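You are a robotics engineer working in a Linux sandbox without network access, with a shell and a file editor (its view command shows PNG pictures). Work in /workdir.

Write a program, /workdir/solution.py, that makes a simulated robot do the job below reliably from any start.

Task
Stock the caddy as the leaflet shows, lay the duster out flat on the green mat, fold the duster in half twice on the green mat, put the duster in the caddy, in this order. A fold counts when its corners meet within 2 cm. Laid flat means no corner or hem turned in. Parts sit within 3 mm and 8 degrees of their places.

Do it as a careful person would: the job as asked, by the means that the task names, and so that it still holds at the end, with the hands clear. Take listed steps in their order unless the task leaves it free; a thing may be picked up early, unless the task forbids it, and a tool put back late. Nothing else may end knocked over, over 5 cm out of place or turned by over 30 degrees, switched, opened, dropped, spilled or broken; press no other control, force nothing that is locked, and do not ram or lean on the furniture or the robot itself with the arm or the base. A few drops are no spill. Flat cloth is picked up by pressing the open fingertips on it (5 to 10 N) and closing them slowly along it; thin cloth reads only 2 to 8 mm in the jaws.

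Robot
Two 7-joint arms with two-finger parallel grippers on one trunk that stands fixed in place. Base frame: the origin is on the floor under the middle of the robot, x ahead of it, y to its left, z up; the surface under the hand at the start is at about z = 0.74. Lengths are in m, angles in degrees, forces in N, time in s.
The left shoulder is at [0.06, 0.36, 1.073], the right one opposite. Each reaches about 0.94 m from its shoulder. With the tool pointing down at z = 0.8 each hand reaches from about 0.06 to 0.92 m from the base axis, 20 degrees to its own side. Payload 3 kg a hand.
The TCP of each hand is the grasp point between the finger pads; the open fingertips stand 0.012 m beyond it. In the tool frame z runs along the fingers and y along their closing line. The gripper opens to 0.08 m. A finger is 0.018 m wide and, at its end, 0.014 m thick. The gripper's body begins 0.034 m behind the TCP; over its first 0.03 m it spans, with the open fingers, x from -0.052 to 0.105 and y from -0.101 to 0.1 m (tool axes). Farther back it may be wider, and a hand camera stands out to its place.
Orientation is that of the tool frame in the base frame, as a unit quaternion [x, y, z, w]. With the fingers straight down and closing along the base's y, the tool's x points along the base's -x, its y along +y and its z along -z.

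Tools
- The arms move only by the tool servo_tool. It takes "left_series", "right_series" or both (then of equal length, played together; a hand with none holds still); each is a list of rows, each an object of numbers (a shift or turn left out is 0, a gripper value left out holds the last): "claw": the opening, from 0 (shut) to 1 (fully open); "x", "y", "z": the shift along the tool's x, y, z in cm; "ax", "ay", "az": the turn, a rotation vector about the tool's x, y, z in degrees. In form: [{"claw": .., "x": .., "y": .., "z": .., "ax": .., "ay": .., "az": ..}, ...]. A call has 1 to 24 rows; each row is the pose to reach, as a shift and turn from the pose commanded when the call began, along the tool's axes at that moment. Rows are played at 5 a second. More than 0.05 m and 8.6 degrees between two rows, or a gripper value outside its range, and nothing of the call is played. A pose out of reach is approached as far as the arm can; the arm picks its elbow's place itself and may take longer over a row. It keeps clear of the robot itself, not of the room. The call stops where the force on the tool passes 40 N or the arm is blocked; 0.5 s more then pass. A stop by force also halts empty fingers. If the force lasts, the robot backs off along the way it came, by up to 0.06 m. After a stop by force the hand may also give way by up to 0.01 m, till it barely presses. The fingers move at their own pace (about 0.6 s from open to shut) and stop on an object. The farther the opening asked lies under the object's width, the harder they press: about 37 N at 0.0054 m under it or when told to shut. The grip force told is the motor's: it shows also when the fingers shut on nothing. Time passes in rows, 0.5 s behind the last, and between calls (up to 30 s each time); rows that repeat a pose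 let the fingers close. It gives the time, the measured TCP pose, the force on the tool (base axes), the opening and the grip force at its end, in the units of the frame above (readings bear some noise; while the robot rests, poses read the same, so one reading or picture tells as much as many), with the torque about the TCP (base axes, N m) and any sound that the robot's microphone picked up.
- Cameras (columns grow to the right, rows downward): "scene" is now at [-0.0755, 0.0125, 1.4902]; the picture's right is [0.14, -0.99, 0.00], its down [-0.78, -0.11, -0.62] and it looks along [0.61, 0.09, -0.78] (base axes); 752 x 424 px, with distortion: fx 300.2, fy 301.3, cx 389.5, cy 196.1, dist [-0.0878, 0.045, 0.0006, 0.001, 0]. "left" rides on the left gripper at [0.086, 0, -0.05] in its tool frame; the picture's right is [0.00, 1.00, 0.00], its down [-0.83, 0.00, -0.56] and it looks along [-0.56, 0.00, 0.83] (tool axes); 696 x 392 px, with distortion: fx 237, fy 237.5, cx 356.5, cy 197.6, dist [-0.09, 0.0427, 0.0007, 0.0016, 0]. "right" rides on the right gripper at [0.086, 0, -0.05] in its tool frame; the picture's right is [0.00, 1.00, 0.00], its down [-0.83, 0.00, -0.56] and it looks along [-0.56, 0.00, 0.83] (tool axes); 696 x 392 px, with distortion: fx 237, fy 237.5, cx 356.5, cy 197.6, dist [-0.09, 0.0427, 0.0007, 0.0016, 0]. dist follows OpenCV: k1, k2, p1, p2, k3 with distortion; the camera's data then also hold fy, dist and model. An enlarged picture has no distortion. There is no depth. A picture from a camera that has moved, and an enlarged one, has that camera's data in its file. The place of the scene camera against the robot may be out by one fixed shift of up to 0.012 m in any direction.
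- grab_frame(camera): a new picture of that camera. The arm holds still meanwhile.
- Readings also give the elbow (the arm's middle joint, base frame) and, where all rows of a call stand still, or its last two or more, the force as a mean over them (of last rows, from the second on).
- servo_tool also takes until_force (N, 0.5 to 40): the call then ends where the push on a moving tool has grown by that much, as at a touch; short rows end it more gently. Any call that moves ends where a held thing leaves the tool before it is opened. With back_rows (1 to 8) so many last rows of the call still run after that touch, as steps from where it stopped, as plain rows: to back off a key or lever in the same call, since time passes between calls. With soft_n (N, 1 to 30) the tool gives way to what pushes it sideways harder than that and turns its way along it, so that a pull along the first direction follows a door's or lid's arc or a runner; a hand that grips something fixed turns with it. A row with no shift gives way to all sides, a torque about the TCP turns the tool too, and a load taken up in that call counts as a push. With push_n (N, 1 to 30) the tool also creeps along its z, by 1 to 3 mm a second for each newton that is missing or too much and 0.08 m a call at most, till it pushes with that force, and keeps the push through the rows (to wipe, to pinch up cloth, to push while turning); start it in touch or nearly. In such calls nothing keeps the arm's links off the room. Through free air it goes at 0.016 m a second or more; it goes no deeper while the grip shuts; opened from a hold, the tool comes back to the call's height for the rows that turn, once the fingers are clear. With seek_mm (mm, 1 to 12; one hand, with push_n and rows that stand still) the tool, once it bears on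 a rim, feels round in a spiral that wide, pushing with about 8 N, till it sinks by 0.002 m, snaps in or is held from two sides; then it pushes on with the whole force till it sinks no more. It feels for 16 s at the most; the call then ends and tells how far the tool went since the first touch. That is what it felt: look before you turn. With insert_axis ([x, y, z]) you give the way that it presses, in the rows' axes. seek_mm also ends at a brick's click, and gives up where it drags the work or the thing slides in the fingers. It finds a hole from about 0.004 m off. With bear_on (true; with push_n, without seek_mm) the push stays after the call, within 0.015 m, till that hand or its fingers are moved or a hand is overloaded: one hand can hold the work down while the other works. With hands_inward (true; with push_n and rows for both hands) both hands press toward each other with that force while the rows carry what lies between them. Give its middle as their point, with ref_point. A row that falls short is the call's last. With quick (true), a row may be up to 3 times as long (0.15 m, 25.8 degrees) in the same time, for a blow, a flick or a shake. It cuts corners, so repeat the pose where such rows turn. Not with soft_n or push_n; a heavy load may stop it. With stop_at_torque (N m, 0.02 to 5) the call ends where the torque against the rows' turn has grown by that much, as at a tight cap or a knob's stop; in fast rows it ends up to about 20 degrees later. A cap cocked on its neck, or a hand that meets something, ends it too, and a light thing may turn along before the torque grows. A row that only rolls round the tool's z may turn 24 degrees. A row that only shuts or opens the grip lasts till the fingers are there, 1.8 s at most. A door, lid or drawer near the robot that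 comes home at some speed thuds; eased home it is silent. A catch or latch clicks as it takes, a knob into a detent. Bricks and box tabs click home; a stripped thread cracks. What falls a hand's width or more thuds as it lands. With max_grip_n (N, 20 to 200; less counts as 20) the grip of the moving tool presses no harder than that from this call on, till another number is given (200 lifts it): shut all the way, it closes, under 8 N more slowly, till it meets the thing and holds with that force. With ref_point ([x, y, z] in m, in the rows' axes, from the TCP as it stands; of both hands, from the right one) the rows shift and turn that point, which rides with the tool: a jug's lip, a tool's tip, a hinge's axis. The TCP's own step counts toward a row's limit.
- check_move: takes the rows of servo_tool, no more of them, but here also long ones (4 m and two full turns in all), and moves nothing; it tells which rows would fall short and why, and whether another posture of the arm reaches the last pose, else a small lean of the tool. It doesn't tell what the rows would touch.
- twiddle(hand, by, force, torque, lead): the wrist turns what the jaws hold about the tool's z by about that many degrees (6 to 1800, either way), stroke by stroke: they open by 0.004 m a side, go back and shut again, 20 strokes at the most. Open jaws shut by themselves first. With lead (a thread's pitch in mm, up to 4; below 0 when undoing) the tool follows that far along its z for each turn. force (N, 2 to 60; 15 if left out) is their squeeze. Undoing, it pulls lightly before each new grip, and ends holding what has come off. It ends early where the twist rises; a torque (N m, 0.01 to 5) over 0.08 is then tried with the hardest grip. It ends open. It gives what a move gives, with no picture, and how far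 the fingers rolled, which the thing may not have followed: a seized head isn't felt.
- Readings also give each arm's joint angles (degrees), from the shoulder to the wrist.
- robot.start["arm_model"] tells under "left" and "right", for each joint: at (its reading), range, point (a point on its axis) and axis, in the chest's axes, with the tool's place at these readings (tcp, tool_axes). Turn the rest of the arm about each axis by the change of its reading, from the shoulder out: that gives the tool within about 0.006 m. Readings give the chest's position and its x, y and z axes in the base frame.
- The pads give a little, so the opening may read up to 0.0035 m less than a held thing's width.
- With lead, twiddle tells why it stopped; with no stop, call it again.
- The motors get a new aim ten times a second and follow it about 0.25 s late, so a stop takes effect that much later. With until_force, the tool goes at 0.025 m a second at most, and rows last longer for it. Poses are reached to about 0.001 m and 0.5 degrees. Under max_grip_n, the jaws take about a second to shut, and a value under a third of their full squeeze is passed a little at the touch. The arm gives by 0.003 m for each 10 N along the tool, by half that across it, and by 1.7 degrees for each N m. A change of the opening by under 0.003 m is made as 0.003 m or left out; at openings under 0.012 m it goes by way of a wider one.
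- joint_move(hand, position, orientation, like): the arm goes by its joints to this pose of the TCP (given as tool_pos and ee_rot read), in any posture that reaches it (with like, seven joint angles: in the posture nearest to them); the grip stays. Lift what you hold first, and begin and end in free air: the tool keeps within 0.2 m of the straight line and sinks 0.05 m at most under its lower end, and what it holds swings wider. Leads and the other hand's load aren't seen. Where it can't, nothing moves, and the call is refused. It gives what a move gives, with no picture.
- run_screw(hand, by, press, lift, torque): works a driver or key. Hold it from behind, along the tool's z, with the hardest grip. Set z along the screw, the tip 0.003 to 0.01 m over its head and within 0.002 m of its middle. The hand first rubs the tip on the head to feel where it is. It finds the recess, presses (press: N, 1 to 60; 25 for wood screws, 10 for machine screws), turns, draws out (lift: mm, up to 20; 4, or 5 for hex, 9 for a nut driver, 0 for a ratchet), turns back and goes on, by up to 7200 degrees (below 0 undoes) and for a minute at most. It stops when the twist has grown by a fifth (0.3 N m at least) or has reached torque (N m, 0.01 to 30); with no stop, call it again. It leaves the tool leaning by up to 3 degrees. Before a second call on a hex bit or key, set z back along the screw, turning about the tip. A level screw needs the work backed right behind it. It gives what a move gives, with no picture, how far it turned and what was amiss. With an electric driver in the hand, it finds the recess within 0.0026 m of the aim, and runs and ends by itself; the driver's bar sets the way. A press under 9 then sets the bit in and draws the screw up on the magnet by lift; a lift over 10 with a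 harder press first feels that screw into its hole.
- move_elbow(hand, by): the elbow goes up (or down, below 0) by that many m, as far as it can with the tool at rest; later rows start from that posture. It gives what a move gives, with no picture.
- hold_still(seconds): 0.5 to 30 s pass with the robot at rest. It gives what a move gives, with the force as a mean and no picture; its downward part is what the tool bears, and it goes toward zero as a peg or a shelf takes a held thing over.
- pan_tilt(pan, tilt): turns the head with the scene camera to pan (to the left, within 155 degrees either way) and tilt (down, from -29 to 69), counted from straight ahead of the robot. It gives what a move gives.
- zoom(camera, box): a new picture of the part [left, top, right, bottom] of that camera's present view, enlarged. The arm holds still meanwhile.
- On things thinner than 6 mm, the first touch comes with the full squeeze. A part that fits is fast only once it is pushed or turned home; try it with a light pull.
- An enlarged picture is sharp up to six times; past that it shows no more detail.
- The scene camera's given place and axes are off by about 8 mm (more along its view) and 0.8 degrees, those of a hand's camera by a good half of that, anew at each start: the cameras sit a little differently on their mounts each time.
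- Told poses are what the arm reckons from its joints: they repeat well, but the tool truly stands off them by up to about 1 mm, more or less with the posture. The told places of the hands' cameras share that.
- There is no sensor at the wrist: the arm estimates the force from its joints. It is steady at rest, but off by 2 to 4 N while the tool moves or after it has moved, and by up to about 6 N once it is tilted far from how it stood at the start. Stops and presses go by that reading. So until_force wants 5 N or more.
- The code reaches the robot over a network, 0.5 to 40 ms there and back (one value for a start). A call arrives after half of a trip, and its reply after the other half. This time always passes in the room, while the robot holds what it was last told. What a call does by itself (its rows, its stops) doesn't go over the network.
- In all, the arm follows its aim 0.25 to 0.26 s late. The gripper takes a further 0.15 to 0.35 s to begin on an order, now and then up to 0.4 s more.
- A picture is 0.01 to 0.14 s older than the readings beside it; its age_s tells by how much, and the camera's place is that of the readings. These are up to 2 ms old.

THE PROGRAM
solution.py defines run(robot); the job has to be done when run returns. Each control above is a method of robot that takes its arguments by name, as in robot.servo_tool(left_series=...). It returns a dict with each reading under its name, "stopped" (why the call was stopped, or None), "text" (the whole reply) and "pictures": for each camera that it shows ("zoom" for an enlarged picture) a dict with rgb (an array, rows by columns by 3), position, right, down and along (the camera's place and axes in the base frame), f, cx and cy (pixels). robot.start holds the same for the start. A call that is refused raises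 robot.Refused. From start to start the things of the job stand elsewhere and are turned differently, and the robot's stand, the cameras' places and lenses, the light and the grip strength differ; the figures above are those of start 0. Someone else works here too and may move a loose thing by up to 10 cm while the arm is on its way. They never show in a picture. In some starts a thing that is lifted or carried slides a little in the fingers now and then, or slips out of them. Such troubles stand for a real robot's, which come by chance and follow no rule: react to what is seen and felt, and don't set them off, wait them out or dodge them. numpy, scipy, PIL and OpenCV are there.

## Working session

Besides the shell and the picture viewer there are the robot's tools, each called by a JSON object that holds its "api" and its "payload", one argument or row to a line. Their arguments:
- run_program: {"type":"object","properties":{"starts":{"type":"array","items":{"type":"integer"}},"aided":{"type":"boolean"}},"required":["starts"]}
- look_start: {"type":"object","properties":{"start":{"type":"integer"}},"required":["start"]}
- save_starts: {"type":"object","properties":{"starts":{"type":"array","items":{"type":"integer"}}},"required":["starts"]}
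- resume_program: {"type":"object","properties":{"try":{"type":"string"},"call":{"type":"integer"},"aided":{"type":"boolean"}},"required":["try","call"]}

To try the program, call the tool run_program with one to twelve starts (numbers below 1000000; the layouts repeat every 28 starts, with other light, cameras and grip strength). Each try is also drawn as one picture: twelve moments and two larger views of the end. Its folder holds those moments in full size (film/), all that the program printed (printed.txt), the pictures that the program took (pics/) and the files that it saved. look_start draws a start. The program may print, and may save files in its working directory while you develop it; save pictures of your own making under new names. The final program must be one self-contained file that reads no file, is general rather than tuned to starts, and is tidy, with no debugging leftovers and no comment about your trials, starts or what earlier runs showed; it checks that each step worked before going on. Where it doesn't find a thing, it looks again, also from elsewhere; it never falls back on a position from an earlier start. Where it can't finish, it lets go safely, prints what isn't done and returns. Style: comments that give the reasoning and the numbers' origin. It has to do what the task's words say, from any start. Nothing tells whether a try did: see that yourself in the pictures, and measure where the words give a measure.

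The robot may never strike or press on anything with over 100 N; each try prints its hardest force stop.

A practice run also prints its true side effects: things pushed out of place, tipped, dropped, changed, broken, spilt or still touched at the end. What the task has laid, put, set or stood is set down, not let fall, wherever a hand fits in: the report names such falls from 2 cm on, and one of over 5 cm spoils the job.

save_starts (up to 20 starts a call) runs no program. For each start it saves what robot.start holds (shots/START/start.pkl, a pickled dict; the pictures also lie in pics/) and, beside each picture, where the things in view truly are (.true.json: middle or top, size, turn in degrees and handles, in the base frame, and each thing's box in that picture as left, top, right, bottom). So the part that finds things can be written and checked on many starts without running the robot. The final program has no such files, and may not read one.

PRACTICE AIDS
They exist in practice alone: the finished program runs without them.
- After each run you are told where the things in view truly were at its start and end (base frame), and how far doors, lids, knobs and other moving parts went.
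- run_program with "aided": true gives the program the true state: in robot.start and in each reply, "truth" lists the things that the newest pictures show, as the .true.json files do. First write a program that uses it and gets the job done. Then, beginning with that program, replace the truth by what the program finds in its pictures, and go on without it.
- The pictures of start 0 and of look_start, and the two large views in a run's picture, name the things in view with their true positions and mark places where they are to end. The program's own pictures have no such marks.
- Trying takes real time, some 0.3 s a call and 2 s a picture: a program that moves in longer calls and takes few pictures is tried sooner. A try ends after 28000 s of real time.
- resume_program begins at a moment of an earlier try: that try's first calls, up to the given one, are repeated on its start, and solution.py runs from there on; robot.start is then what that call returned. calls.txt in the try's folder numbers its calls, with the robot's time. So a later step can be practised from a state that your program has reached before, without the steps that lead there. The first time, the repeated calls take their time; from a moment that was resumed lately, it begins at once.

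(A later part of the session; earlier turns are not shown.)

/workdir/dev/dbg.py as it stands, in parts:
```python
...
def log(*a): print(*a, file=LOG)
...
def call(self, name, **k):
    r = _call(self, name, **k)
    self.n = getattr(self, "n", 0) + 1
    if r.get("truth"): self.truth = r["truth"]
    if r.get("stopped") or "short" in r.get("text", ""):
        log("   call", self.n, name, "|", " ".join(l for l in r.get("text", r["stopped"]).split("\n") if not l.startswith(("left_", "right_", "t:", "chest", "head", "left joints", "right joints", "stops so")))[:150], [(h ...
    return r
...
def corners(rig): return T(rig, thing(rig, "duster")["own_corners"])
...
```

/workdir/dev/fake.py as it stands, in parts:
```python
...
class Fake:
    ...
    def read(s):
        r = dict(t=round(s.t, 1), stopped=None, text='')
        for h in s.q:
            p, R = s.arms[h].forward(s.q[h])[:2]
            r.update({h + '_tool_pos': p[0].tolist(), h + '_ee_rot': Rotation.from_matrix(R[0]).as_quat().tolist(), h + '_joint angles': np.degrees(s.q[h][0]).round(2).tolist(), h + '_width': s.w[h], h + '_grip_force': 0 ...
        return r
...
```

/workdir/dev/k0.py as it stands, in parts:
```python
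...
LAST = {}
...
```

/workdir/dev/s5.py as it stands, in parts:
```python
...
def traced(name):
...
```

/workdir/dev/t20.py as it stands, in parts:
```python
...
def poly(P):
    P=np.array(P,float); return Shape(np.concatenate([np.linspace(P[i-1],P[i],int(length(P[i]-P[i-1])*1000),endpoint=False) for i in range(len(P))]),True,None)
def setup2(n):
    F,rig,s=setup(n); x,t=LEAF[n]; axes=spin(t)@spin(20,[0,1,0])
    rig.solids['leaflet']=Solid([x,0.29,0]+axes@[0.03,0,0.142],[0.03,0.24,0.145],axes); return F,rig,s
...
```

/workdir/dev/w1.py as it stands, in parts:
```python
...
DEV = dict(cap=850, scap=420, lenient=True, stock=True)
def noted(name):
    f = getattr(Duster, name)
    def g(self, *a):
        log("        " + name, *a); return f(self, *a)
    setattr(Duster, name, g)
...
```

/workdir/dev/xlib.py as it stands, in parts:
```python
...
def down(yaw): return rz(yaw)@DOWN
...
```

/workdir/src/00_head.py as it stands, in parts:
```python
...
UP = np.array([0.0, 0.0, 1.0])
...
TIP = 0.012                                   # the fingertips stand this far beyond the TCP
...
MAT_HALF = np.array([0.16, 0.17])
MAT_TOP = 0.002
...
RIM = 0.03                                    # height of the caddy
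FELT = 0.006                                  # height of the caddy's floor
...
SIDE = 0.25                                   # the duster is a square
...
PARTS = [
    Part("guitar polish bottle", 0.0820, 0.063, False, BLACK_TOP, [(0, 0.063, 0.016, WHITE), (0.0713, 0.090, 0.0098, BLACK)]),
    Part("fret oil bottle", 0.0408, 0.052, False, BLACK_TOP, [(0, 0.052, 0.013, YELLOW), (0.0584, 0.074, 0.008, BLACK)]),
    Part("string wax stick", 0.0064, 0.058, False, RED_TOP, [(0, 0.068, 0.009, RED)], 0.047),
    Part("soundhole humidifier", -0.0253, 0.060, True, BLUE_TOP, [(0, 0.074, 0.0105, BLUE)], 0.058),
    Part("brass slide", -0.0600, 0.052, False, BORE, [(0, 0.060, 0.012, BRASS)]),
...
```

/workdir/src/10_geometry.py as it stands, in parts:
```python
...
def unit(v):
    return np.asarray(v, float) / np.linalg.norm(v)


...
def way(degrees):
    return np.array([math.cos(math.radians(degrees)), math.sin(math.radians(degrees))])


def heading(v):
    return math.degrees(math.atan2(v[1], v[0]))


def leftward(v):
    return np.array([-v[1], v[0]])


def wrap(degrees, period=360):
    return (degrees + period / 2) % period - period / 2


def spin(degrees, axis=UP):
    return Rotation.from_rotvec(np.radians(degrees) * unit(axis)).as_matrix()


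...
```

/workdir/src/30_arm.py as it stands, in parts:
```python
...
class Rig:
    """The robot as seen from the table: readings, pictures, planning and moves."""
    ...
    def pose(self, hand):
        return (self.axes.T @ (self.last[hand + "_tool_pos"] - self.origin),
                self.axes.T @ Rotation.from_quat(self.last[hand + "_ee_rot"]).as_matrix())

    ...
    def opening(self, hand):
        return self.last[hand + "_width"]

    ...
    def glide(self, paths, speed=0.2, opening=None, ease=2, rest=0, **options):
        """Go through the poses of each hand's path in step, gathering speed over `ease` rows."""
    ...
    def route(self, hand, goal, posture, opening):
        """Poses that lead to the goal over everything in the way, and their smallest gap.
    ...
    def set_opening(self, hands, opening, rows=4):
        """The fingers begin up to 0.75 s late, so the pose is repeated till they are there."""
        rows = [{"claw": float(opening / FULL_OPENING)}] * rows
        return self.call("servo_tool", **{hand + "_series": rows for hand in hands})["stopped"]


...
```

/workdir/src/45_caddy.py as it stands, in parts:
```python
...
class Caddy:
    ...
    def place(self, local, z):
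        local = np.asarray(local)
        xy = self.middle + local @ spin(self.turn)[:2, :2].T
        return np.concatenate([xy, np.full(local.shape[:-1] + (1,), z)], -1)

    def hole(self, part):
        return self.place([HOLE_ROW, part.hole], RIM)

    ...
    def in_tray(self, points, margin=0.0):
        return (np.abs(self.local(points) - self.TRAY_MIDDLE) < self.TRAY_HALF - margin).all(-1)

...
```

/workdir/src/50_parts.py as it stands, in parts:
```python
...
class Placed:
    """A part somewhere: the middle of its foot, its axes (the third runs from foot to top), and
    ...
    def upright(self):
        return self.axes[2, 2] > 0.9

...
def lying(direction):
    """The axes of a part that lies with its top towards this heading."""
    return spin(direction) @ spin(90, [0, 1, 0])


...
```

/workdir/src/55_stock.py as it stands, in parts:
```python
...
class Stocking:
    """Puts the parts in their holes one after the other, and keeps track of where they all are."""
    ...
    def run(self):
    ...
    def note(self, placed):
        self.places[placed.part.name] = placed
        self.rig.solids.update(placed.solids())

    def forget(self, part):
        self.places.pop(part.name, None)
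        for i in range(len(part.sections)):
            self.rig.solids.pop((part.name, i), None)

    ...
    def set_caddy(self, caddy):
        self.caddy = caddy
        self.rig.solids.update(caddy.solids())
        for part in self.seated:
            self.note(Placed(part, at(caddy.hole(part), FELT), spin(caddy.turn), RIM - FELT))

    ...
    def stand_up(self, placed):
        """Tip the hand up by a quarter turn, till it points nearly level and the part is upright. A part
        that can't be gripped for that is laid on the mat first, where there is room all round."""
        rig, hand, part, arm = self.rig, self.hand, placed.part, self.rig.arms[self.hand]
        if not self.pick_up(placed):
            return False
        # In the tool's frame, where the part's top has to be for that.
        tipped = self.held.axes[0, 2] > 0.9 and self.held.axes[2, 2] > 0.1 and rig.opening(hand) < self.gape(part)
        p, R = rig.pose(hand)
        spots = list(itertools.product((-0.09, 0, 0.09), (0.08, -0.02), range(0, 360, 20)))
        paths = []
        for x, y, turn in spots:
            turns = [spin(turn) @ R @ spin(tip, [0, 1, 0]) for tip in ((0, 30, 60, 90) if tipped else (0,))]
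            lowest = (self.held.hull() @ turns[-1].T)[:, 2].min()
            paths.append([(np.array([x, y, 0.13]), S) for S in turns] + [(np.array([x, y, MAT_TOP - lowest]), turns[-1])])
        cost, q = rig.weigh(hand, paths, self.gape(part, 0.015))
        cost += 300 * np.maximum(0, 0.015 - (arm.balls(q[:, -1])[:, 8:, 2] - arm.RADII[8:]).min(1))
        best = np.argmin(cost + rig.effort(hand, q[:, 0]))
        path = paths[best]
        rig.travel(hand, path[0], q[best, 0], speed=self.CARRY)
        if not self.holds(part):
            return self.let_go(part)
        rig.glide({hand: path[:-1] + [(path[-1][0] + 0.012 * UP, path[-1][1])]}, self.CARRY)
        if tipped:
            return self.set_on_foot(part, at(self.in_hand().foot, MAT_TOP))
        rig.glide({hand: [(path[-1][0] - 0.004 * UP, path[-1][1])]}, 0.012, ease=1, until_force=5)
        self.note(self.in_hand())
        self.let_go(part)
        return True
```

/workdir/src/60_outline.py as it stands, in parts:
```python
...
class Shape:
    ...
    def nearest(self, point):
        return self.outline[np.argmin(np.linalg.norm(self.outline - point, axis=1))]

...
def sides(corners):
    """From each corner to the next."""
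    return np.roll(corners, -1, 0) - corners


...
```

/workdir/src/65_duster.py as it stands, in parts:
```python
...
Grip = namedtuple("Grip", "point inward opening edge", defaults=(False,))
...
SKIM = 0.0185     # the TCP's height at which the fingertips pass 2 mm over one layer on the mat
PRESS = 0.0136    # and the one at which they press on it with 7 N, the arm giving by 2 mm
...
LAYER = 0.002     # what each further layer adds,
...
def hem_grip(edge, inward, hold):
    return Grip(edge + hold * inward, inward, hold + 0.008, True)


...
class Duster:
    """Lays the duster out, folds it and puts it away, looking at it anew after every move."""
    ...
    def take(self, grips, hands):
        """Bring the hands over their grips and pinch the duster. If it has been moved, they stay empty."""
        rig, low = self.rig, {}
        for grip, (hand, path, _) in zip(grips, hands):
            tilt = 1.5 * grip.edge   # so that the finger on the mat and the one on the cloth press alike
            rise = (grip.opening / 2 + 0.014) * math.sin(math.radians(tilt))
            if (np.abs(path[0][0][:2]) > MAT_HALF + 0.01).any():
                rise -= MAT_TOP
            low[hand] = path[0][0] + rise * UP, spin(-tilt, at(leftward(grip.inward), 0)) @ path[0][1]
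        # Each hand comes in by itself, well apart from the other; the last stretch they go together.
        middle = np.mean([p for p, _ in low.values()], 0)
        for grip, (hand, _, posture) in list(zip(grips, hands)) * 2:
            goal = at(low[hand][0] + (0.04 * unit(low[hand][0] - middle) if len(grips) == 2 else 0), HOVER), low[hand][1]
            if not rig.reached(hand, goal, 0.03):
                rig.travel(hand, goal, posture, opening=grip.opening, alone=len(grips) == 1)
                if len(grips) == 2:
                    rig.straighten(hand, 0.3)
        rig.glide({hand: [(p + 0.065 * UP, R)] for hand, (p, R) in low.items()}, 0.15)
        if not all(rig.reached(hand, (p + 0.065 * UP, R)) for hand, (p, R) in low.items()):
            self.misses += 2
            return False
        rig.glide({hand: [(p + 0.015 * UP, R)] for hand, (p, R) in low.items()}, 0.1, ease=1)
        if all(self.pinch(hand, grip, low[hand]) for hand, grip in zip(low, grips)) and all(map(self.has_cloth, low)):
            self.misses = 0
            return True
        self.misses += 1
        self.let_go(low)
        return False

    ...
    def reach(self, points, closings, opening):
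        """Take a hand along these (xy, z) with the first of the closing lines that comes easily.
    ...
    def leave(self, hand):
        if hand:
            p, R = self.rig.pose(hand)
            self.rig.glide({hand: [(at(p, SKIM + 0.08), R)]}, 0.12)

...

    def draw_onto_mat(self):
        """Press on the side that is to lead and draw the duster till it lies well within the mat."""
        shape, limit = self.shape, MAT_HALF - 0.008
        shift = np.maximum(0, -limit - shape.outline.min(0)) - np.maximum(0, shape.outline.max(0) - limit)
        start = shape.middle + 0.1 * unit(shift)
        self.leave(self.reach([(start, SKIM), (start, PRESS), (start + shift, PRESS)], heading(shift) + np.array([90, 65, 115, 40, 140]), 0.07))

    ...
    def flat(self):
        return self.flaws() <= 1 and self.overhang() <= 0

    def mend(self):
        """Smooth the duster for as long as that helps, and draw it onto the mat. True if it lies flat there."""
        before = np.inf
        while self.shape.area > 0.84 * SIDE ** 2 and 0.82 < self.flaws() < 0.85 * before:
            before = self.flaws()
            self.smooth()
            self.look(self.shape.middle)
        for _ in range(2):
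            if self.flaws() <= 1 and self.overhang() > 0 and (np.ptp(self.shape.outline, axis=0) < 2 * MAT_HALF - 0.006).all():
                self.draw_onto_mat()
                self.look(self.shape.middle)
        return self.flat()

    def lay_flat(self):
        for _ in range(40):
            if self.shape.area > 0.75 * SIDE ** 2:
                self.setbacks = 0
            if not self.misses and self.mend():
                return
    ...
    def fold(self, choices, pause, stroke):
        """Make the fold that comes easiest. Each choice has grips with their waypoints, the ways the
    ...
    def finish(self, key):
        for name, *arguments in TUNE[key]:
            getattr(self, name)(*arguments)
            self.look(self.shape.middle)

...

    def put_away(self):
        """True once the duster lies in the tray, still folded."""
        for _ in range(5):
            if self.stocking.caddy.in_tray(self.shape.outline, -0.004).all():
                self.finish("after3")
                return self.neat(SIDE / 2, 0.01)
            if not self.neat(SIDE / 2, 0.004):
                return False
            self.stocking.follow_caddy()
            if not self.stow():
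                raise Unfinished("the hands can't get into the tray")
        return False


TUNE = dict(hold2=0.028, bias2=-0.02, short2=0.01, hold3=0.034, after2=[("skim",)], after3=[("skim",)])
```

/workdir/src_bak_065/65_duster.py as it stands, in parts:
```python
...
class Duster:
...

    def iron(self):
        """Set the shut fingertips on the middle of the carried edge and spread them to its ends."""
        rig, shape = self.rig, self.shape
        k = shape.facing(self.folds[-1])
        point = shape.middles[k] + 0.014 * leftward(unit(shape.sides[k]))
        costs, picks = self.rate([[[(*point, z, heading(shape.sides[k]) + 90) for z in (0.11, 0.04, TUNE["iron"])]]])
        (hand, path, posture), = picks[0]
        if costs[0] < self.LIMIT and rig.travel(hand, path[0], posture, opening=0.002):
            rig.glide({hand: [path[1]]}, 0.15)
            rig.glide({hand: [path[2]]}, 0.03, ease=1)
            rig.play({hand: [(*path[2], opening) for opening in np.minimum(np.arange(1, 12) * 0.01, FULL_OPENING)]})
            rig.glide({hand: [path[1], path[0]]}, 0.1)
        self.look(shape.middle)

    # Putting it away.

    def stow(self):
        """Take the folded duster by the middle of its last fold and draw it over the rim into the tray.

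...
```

```bash
cd /workdir && python3 - <<'EOF'
def sub(path, old, new, count=1):
    s = open(path).read(); assert s.count(old) >= 1, (path, old); open(path, "w").write(s.replace(old, new, count))
sub("src/55_stock.py", "self.held.axes[2, 2] > 0.1 and", "self.held.axes[2, 2] < -0.1 and")
p = "src/65_duster.py"
sub(p, '''            rise = (grip.opening / 2 + 0.014) * math.sin(math.radians(tilt))
            if (np.abs(path[0][0][:2]) > MAT_HALF + 0.01).any():
                rise -= MAT_TOP
''', '''            rise = (grip.opening / 2 + 0.014) * math.sin(math.radians(tilt))
            if (np.abs(path[0][0][:2]) > MAT_HALF + 0.01).any():
                rise += FELT * self.stocking.caddy.in_tray(path[0][0]) - MAT_TOP
''')
sub(p, "tilt = 1.5 * grip.edge   #", "tilt = (TUNE['tilt3'] if len(self.creases) == 2 else 1.5) * grip.edge   #")
sub(p, '''    def draw_onto_mat(self):''', '''    def iron(self):
        """Corners that have been in the jaws curl up, and would turn in when the duster is folded.
        The shut fingertips stroke each of them outwards and press it down."""
        shape = self.shape
        for corner in sorted(shape.corners, key=lambda corner: corner[1]):
            outward = unit(corner - shape.middle)
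            points = [(corner - 0.05 * outward, SKIM), (corner - 0.013 * outward, SKIM - 0.001), (corner - 0.012 * outward, PRESS + 0.0004)]
            self.leave(self.reach(points, heading(outward) + np.array([0, 45, -45, 22, -22, 90, 68, -68]), 0.002))

    def unroll(self):
        """A corner that is turned under rolls out when the cloth over it is pressed and drawn inwards."""
        shape = self.shape
        for corner in shape.corners[shape.shortfalls > 0.007]:
            outward = unit(corner - shape.middle)
            points = [(corner - inset * outward, z) for inset, z in ((0.022, SKIM + 0.002), (0.022, PRESS + 0.0015), (0.052, PRESS + 0.001), (0.016, PRESS + 0.001))]
            self.leave(self.reach(points, heading(outward) + np.array([0, 45, -45, 22, -22, 90, 68, -68]), 0.002))

    def draw_onto_mat(self):''')
sub(p, '''                self.draw_onto_mat()
                self.look(self.shape.middle)
        return self.flat()
''', '''                self.draw_onto_mat()
                self.look(self.shape.middle)
        if self.flat():
            self.iron()
            if self.look(self.shape.middle).shortfalls.max() > 0.007:
                self.unroll()
                self.look(self.shape.middle)
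        return self.flat()
''')
sub(p, '''    def put_away(self):''', '''    def hoist(self, which, hold, middle, facing):
        """Lift the folded duster by a folded edge till it hangs free, and lay it down there."""
        shape, onward = self.shape, way(facing)
        floor = float(self.stocking.caddy.floor(middle))
        if which == 2:
            k = np.argmax(shape.corners @ sum(self.creases))
            inward, half = unit(shape.middle - shape.corners[k]), SIDE / 4 * math.sqrt(2)
            grip = hem_grip(shape.nearest(shape.corners[k]), inward, hold)
        else:
            k = shape.facing(self.creases[which])
            inward, half = leftward(unit(shape.sides[k])), SIDE / 4
            grip = hem_grip(shape.nearest(shape.middles[k]), inward, abs(hold))
            if hold < 0:
                hold = -hold
                grip = Grip(grip.point, inward, 0.036)
        hang, low, turn = 2 * half - hold, SKIM + floor - MAT_TOP + 3 * LAYER, wrap(facing - heading(-inward))
        end, top = middle + (half - hold + 0.012) * onward, hang + TIP + RIM + 0.012
        over = end - (hang + 0.035) * onward
        steps = [(grip.point - 0.004 * inward, 0.036, 0), (grip.point + 0.02 * inward, hang + 0.01, 0), (grip.point + 0.02 * inward, top, 0),
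                 ((grip.point + over) / 2, top, turn / 2), (over, top, turn)]
        steps += [(end - before * onward, z, turn) for before, z in ((hang + 0.008, floor + hang + 0.004), (0.045, low + 0.025), (0.015, low + 0.003), (0, low))]
        return self.fold([([(grip, steps)], [way(heading(each) + turn) for each in self.creases], 0)], 6, lambda crease: ())

    def put_away(self):''')
sub(p, 'TUNE = dict(hold2=0.028,', 'TUNE = dict(tilt3=1.5, hold2=0.028,')
sub(p, 'after2=[("skim",)], after3=[("skim",)])', 'after2=[("skim",), ("press", 0.012, 0)], after3=[("skim",)])')
EOF
cat > dev/w2.py <<'EOF'

# experiments: several hoists of the folded duster on the mat, then into the tray
DEV.update(trials=[], drop=[], cloth=True)
def put_away(self):
    for which, hold, tilt in DEV["trials"]:
        if self.rig.last["t"] > DEV["cap"] + 450 or self.shape.area > 0.31 * SIDE ** 2: break
        TUNE["tilt3"] = tilt; now = heading(sum(self.creases) if which == 2 else self.creases[which]); ok = False
        for facing in sorted((90, 135, 45, 180, 0) if which != 2 else (135, 90, 45, 180), key=lambda f: abs(wrap(f - now))):
            log("RESULT TRIAL", which, hold, tilt, "turn %d" % wrap(facing - now))
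            if self.hoist(which, hold, np.array([0.0, 0.0]), facing): break
        self.misses = 0
    which, hold, TUNE["tilt3"] = DEV["final"]; c = self.stocking.caddy; log("RESULT TRAY", DEV["final"])
    for facing in ((90,) if which != 2 else (135, 45)):
        if self.hoist(which, hold, c.place(c.TRAY_MIDDLE - [0.012, -0.01], 0)[:2], c.turn + facing): break
    self.finish("after3"); return True
Duster.put_away = put_away
_drun = Duster.run
def drun(self):
    if DEV["cloth"]: _drun(self)
Duster.run = drun
for name in ("iron", "unroll"): noted(name)
# induced slips: the named parts are let fall on their way to the hole
import random
_ins = Stocking.insert
def ins(self, part):
    rig, hand = self.rig, self.hand
    if part.name.split()[-1] in DEV["drop"] or part.name.split()[0] in DEV["drop"]:
        DEV["drop"] = [n for n in DEV["drop"] if n not in part.name.split()[:1] + part.name.split()[-1:]]
        R, posture = self.grips[1]; goal = (self.caddy.hole(part) + (self.SLIDE + 0.005) * UP - R @ self.held.foot, R)
        path = rig.route(hand, goal, posture, rig.opening(hand))[0]; k = random.randint(2, 10); p, S = path[k]
        log("        route top %.3f" % max(p[2] for p, _ in path))
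        rig.glide({hand: path[:k] + [(p, spin(random.choice((-25, 25)), S[:, 1]) @ S)]}, 0.1); rig.set_opening([hand], 0.06); rig.set_opening([hand], 0)
        log("DROPPED", part.name, (rig.pose(hand)[0] * 1000).round())
    return _ins(self, part)
Stocking.insert = ins
traced("pick_up")
_c4 = Rig.call
def c4(self, name, **k):
    r = _c4(self, name, **k)
    if "seek_mm" in k: log("        SEEK", " ".join(l for l in r.get("text", "").split("\n") if not l.startswith(("left_", "right_", "t:", "chest", "head", "left joints", "right joints", "stops so")))[:300], r["stopped"])
    return r
Rig.call = c4
EOF
cat > dev/variants.txt <<'EOF'
stock=False, cap=700, trials=[(1,0.034,1.5),(2,0.034,1.5),(1,0.034,4),(2,0.034,4),(1,-0.03,0),(0,0.034,4)], final=(1,0.034,4)
cloth=False, scap=900, drop=["wax","humidifier","slide","tube"]
stock=False, cap=700, trials=[(2,0.034,4),(1,0.034,4),(1,-0.03,0),(2,0.034,1.5),(1,0.034,1.5),(0,0.034,4)], final=(2,0.034,4)
stock=False, cap=700, trials=[(1,0.034,4),(1,-0.03,0),(2,0.034,4),(1,0.034,1.5),(2,0.034,1.5),(0,0.034,4)], final=(1,0.034,4)
cloth=False, scap=900, drop=["guitar","fret","wax","slide"]
stock=False, cap=700, trials=[(1,-0.03,0),(1,0.034,1.5),(2,0.034,1.5),(1,0.034,4),(2,0.034,4),(0,0.034,4)], final=(2,0.034,4)
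stock=False, cap=700, trials=[(2,0.034,1.5),(1,0.034,4),(2,0.034,4),(1,0.034,1.5),(1,-0.03,0),(0,0.034,4)], final=(1,0.034,4)
cloth=False, scap=900, drop=["fret","humidifier","slide","tube"]
stock=False, cap=700, trials=[(1,0.034,1.5),(2,0.034,1.5),(1,0.034,4),(2,0.034,4),(1,-0.03,0),(0,0.034,4)], final=(1,0.034,4)
stock=False, cap=700, trials=[(2,0.034,4),(1,0.034,4),(1,-0.03,0),(2,0.034,1.5),(1,0.034,1.5),(0,0.034,4)], final=(2,0.034,4)
stock=False, cap=700, trials=[(1,0.034,4),(1,-0.03,0),(2,0.034,4),(1,0.034,1.5),(2,0.034,1.5),(0,0.034,4)], final=(1,0.034,4)
stock=False, cap=700, trials=[(1,-0.03,0),(1,0.034,1.5),(2,0.034,1.5),(1,0.034,4),(2,0.034,4),(0,0.034,4)], final=(2,0.034,4)
EOF
./mk.sh dev/dbg.py dev/k0.py dev/s5.py dev/w1.py dev/w2.py
cat > dev/t52.py <<'EOF'
src=open('/workdir/dev/t20.py').read().split("for n in map")[0]; exec(src)
os.chdir('/tmp')
for n in map(int,sys.argv[1:]):
    F,rig,s=setup2(n); d=Duster(rig,s); rig.n=0; d.has_cloth=lambda h: True; s.follow_caddy=lambda: None
    S.DEV.update(trials=[(1,0.034,1.5),(2,0.034,1.5),(1,-0.03,0),(0,0.034,4)],final=(2,0.034,4) if n%2 else (1,0.034,4))
    K=np.array([[-1,-1],[1,-1],[1,1],[-1,1]])
    if hasattr(S,'LAST'): S.LAST.update(im=np.zeros((300,300,3),np.uint8),K=np.random.rand(4,3))
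    S.thing=lambda *a: dict(own_corners=np.random.rand(4,3),lies_open=1,top_z=1)
    def look(e):
        c=d.creases
        d.shape=poly(K*.1275) if not c else poly(K*[.064,.1275]@np.array([c[0],leftward(c[0])])) if len(c)==1 else poly(K*.064@np.array(c)+([-.03,.31] if e[1]>.2 else 0))
        if not c: d.shape.shortfalls[1]=0.008
        return d.shape
    d.look=look; d.run(); print(n,'done',F.t,F.short[:3])
    # fallen parts
    s.seated=PARTS[:3]; [s.forget(p) for p in PARTS]; s.set_caddy(s.caddy); s.holds=lambda p:True
    for part,foot,dirn in ((PARTS[4],[0.0,0.3,0.018],20),(PARTS[4],[0.069,0.3,0.018],90),(PARTS[3],[0.06,0.25,0.0165],180),(PARTS[5],[-0.02,0.25,0.0135],0),(PARTS[5],[0.1,0.43,0.0075],170)):
        pl=Placed(part,foot,lying(dirn)); s.note(pl); rig.opening=lambda h:0.01; r=s.stand_up(pl); q=s.places.get(part.name); print(r,q and (q.foot.round(3),q.upright()),F.t,F.short[:3]); s.forget(part)
EOF
python3 dev/t52.py 7 2; grep -v "truth\|let go\|pinch" /tmp/log.txt | cut -c1-170 | tail -50
```

```text
UNDEFINED top side
UNDEFINED top x
UNDEFINED top y
UNDEFINED top p
built 2510 lines; run
7 done 314.6999999999928 []
True (array([0.063, 0.08 , 0.01 ]), np.False_) 333.69999999999203 []
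True (array([ 0.094, -0.023,  0.01 ]), np.False_) 354.49999999999113 []
True (array([-0.006,  0.082,  0.002]), np.True_) 379.79999999999 []
True (array([ 0.009, -0.02 ,  0.002]), np.True_) 409.99999999998863 []
True (array([0.085, 0.082, 0.006]), np.False_) 431.7999999999877 []
2 done 300.8999999999935 []
True (array([0.063, 0.08 , 0.01 ]), np.False_) 319.6999999999927 []
True (array([ 0.095, -0.022,  0.01 ]), np.False_) 340.4999999999918 []
True (array([-0.005,  0.084,  0.002]), np.True_) 366.19999999999067 []
True (array([ 0.099, -0.02 ,  0.002]), np.True_) 395.9999999999893 []
True (array([ 0.086, -0.023,  0.006]), np.False_) 419.6999999999883 []
 419.5 pick_up graphite tube -> True 
 431.8 stand_up graphite tube -> True 
        iron
        unroll
FLAT 29
        plan fold [(12, [-1.0, -0.0], 0.1, 0.4), (14, [-1.0, -0.0], 0.1, 0.8), (13, [-1.0, -0.0], 0.1, 2.0)]
 101.0 call 40 take True [('left', [0.0, 104.0], 'tip', 0.0), ('right', [0.0, -104.0], 'tip', 0.0)]
FOLD1 47 [-1. -0.]
        plan fold [(3, [-0.0, 1.0], 0.1, -2.0), (4, [-0.0, 1.0], 0.1, 1.8), (1, [-0.0, -1.0], 0.9, 5.8)]
 133.6 call 54 take True [('right', [20.0, 100.0], 'slide', 0.0)]
FOLD2 58 [-0.  1.]
RESULT fold2 gap 681 (553) (0,0,z-124) (512,-167,z-29) (479,57,z-497) (338,358,z-427) area 0.262 [128, 128, 128, 128] [0, 1, 0, 1]
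RESULT   skim gap 1066 (1006) (0,0,z-47) (67,884,z89) (843,244,z-265) (435,752,z-336) area 0.262 [128, 128, 128, 128] [0, 1, 0, 1]
RESULT   press[0.012, 0] gap 953 (701) (0,0,z-664) (-123,-150,z228) (202,-251,z-661) (578,-136,z75) area 0.262 [128, 128, 128, 128] [0, 1, 0, 1]
RESULT TRIAL 1 0.034 1.5 turn 0
        plan fold [(0, [0.0, 1.0], 0.0, 0.0)]
 185.0 call 76 take True [('left', [-0.0, 30.0], 'slide', 0.0)]
RESULT stow gap 1149 (1001) (0,0,z157) (216,-21,z230) (-750,239,z-333) (-278,-90,z128) area 0.262 [128, 128, 128, 128] [0, 1, 0, 1]
RESULT TRIAL 2 0.034 1.5 turn 0
        plan fold [(0, [0.0, 1.0], 0.0, 0.0)]
 207.7 call 87 take True [('left', [-40.0, 39.0], 'slide', 0.0)]
RESULT stow gap 752 (734) (0,0,z-304) (462,-65,z-339) (8,5,z-190) (-267,-148,z-177) area 0.262 [128, 128, 128, 128] [0, 1, 0, 1]
RESULT TRIAL 1 -0.03 0 turn 0
        plan fold [(0, [0.0, 1.0], 0.0, 0.0)]
 232.1 call 99 take True [('left', [-0.0, 34.0], 'tip', 0.0)]
RESULT stow gap 865 (676) (0,0,z36) (54,419,z-583) (629,246,z-59) (58,-99,z-608) area 0.262 [128, 128, 128, 128] [0, 1, 0, 1]
RESULT TRIAL 0 0.034 4 turn 0
        plan fold [(0, [0.0, 1.0], 0.0, 0.0)]
 256.0 call 110 take True [('left', [-30.0, 0.0], 'slide', 0.0)]
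RESULT stow gap 1091 (999) (0,0,z-652) (63,286,z-591) (-558,204,z-220) (-25,-640,z-20) area 0.262 [128, 128, 128, 128] [0, 1, 0, 1]
RESULT TRAY (1, 0.034, 4)
        plan fold [(0, [0.0, 1.0], 1.8, 0.0)]
 279.9 call 121 take True [('left', [-0.0, 30.0], 'slide', 0.0)]
RESULT stow gap 706 (643) (0,0,z-464) (-181,-64,z58) (60,532,z-3) (-384,372,z-109) area 0.262 [128, 128, 128, 128] [0, 1, 0, 1]
RESULT   skim gap 1170 (1074) (0,0,z-694) (-767,505,z-129) (-890,98,z-449) (-132,-361,z-593) area 0.262 [128, 128, 128, 128] [0, 1, 0, 1]
 308.6 grasp brass slide -> True 
 308.6 pick_up brass slide -> True 
 319.7 stand_up brass slide -> True 
 328.2 grasp brass slide -> True 
 328.2 pick_up brass slide -> True 
 340.5 stand_up brass slide -> True 
 348.8 grasp soundhole humidifier -> True 
 348.8 pick_up soundhole humidifier -> True 
 366.2 stand_up soundhole humidifier -> True 
 378.2 grasp graphite tube -> True 
 378.2 pick_up graphite tube -> True 
 396.0 stand_up graphite tube -> True 
 405.5 grasp graphite tube -> True 
 405.5 pick_up graphite tube -> True 
 419.7 stand_up graphite tube -> True 
```

```bash
cd /workdir && rm -rf ctr/*
```

```text
(no output)
```

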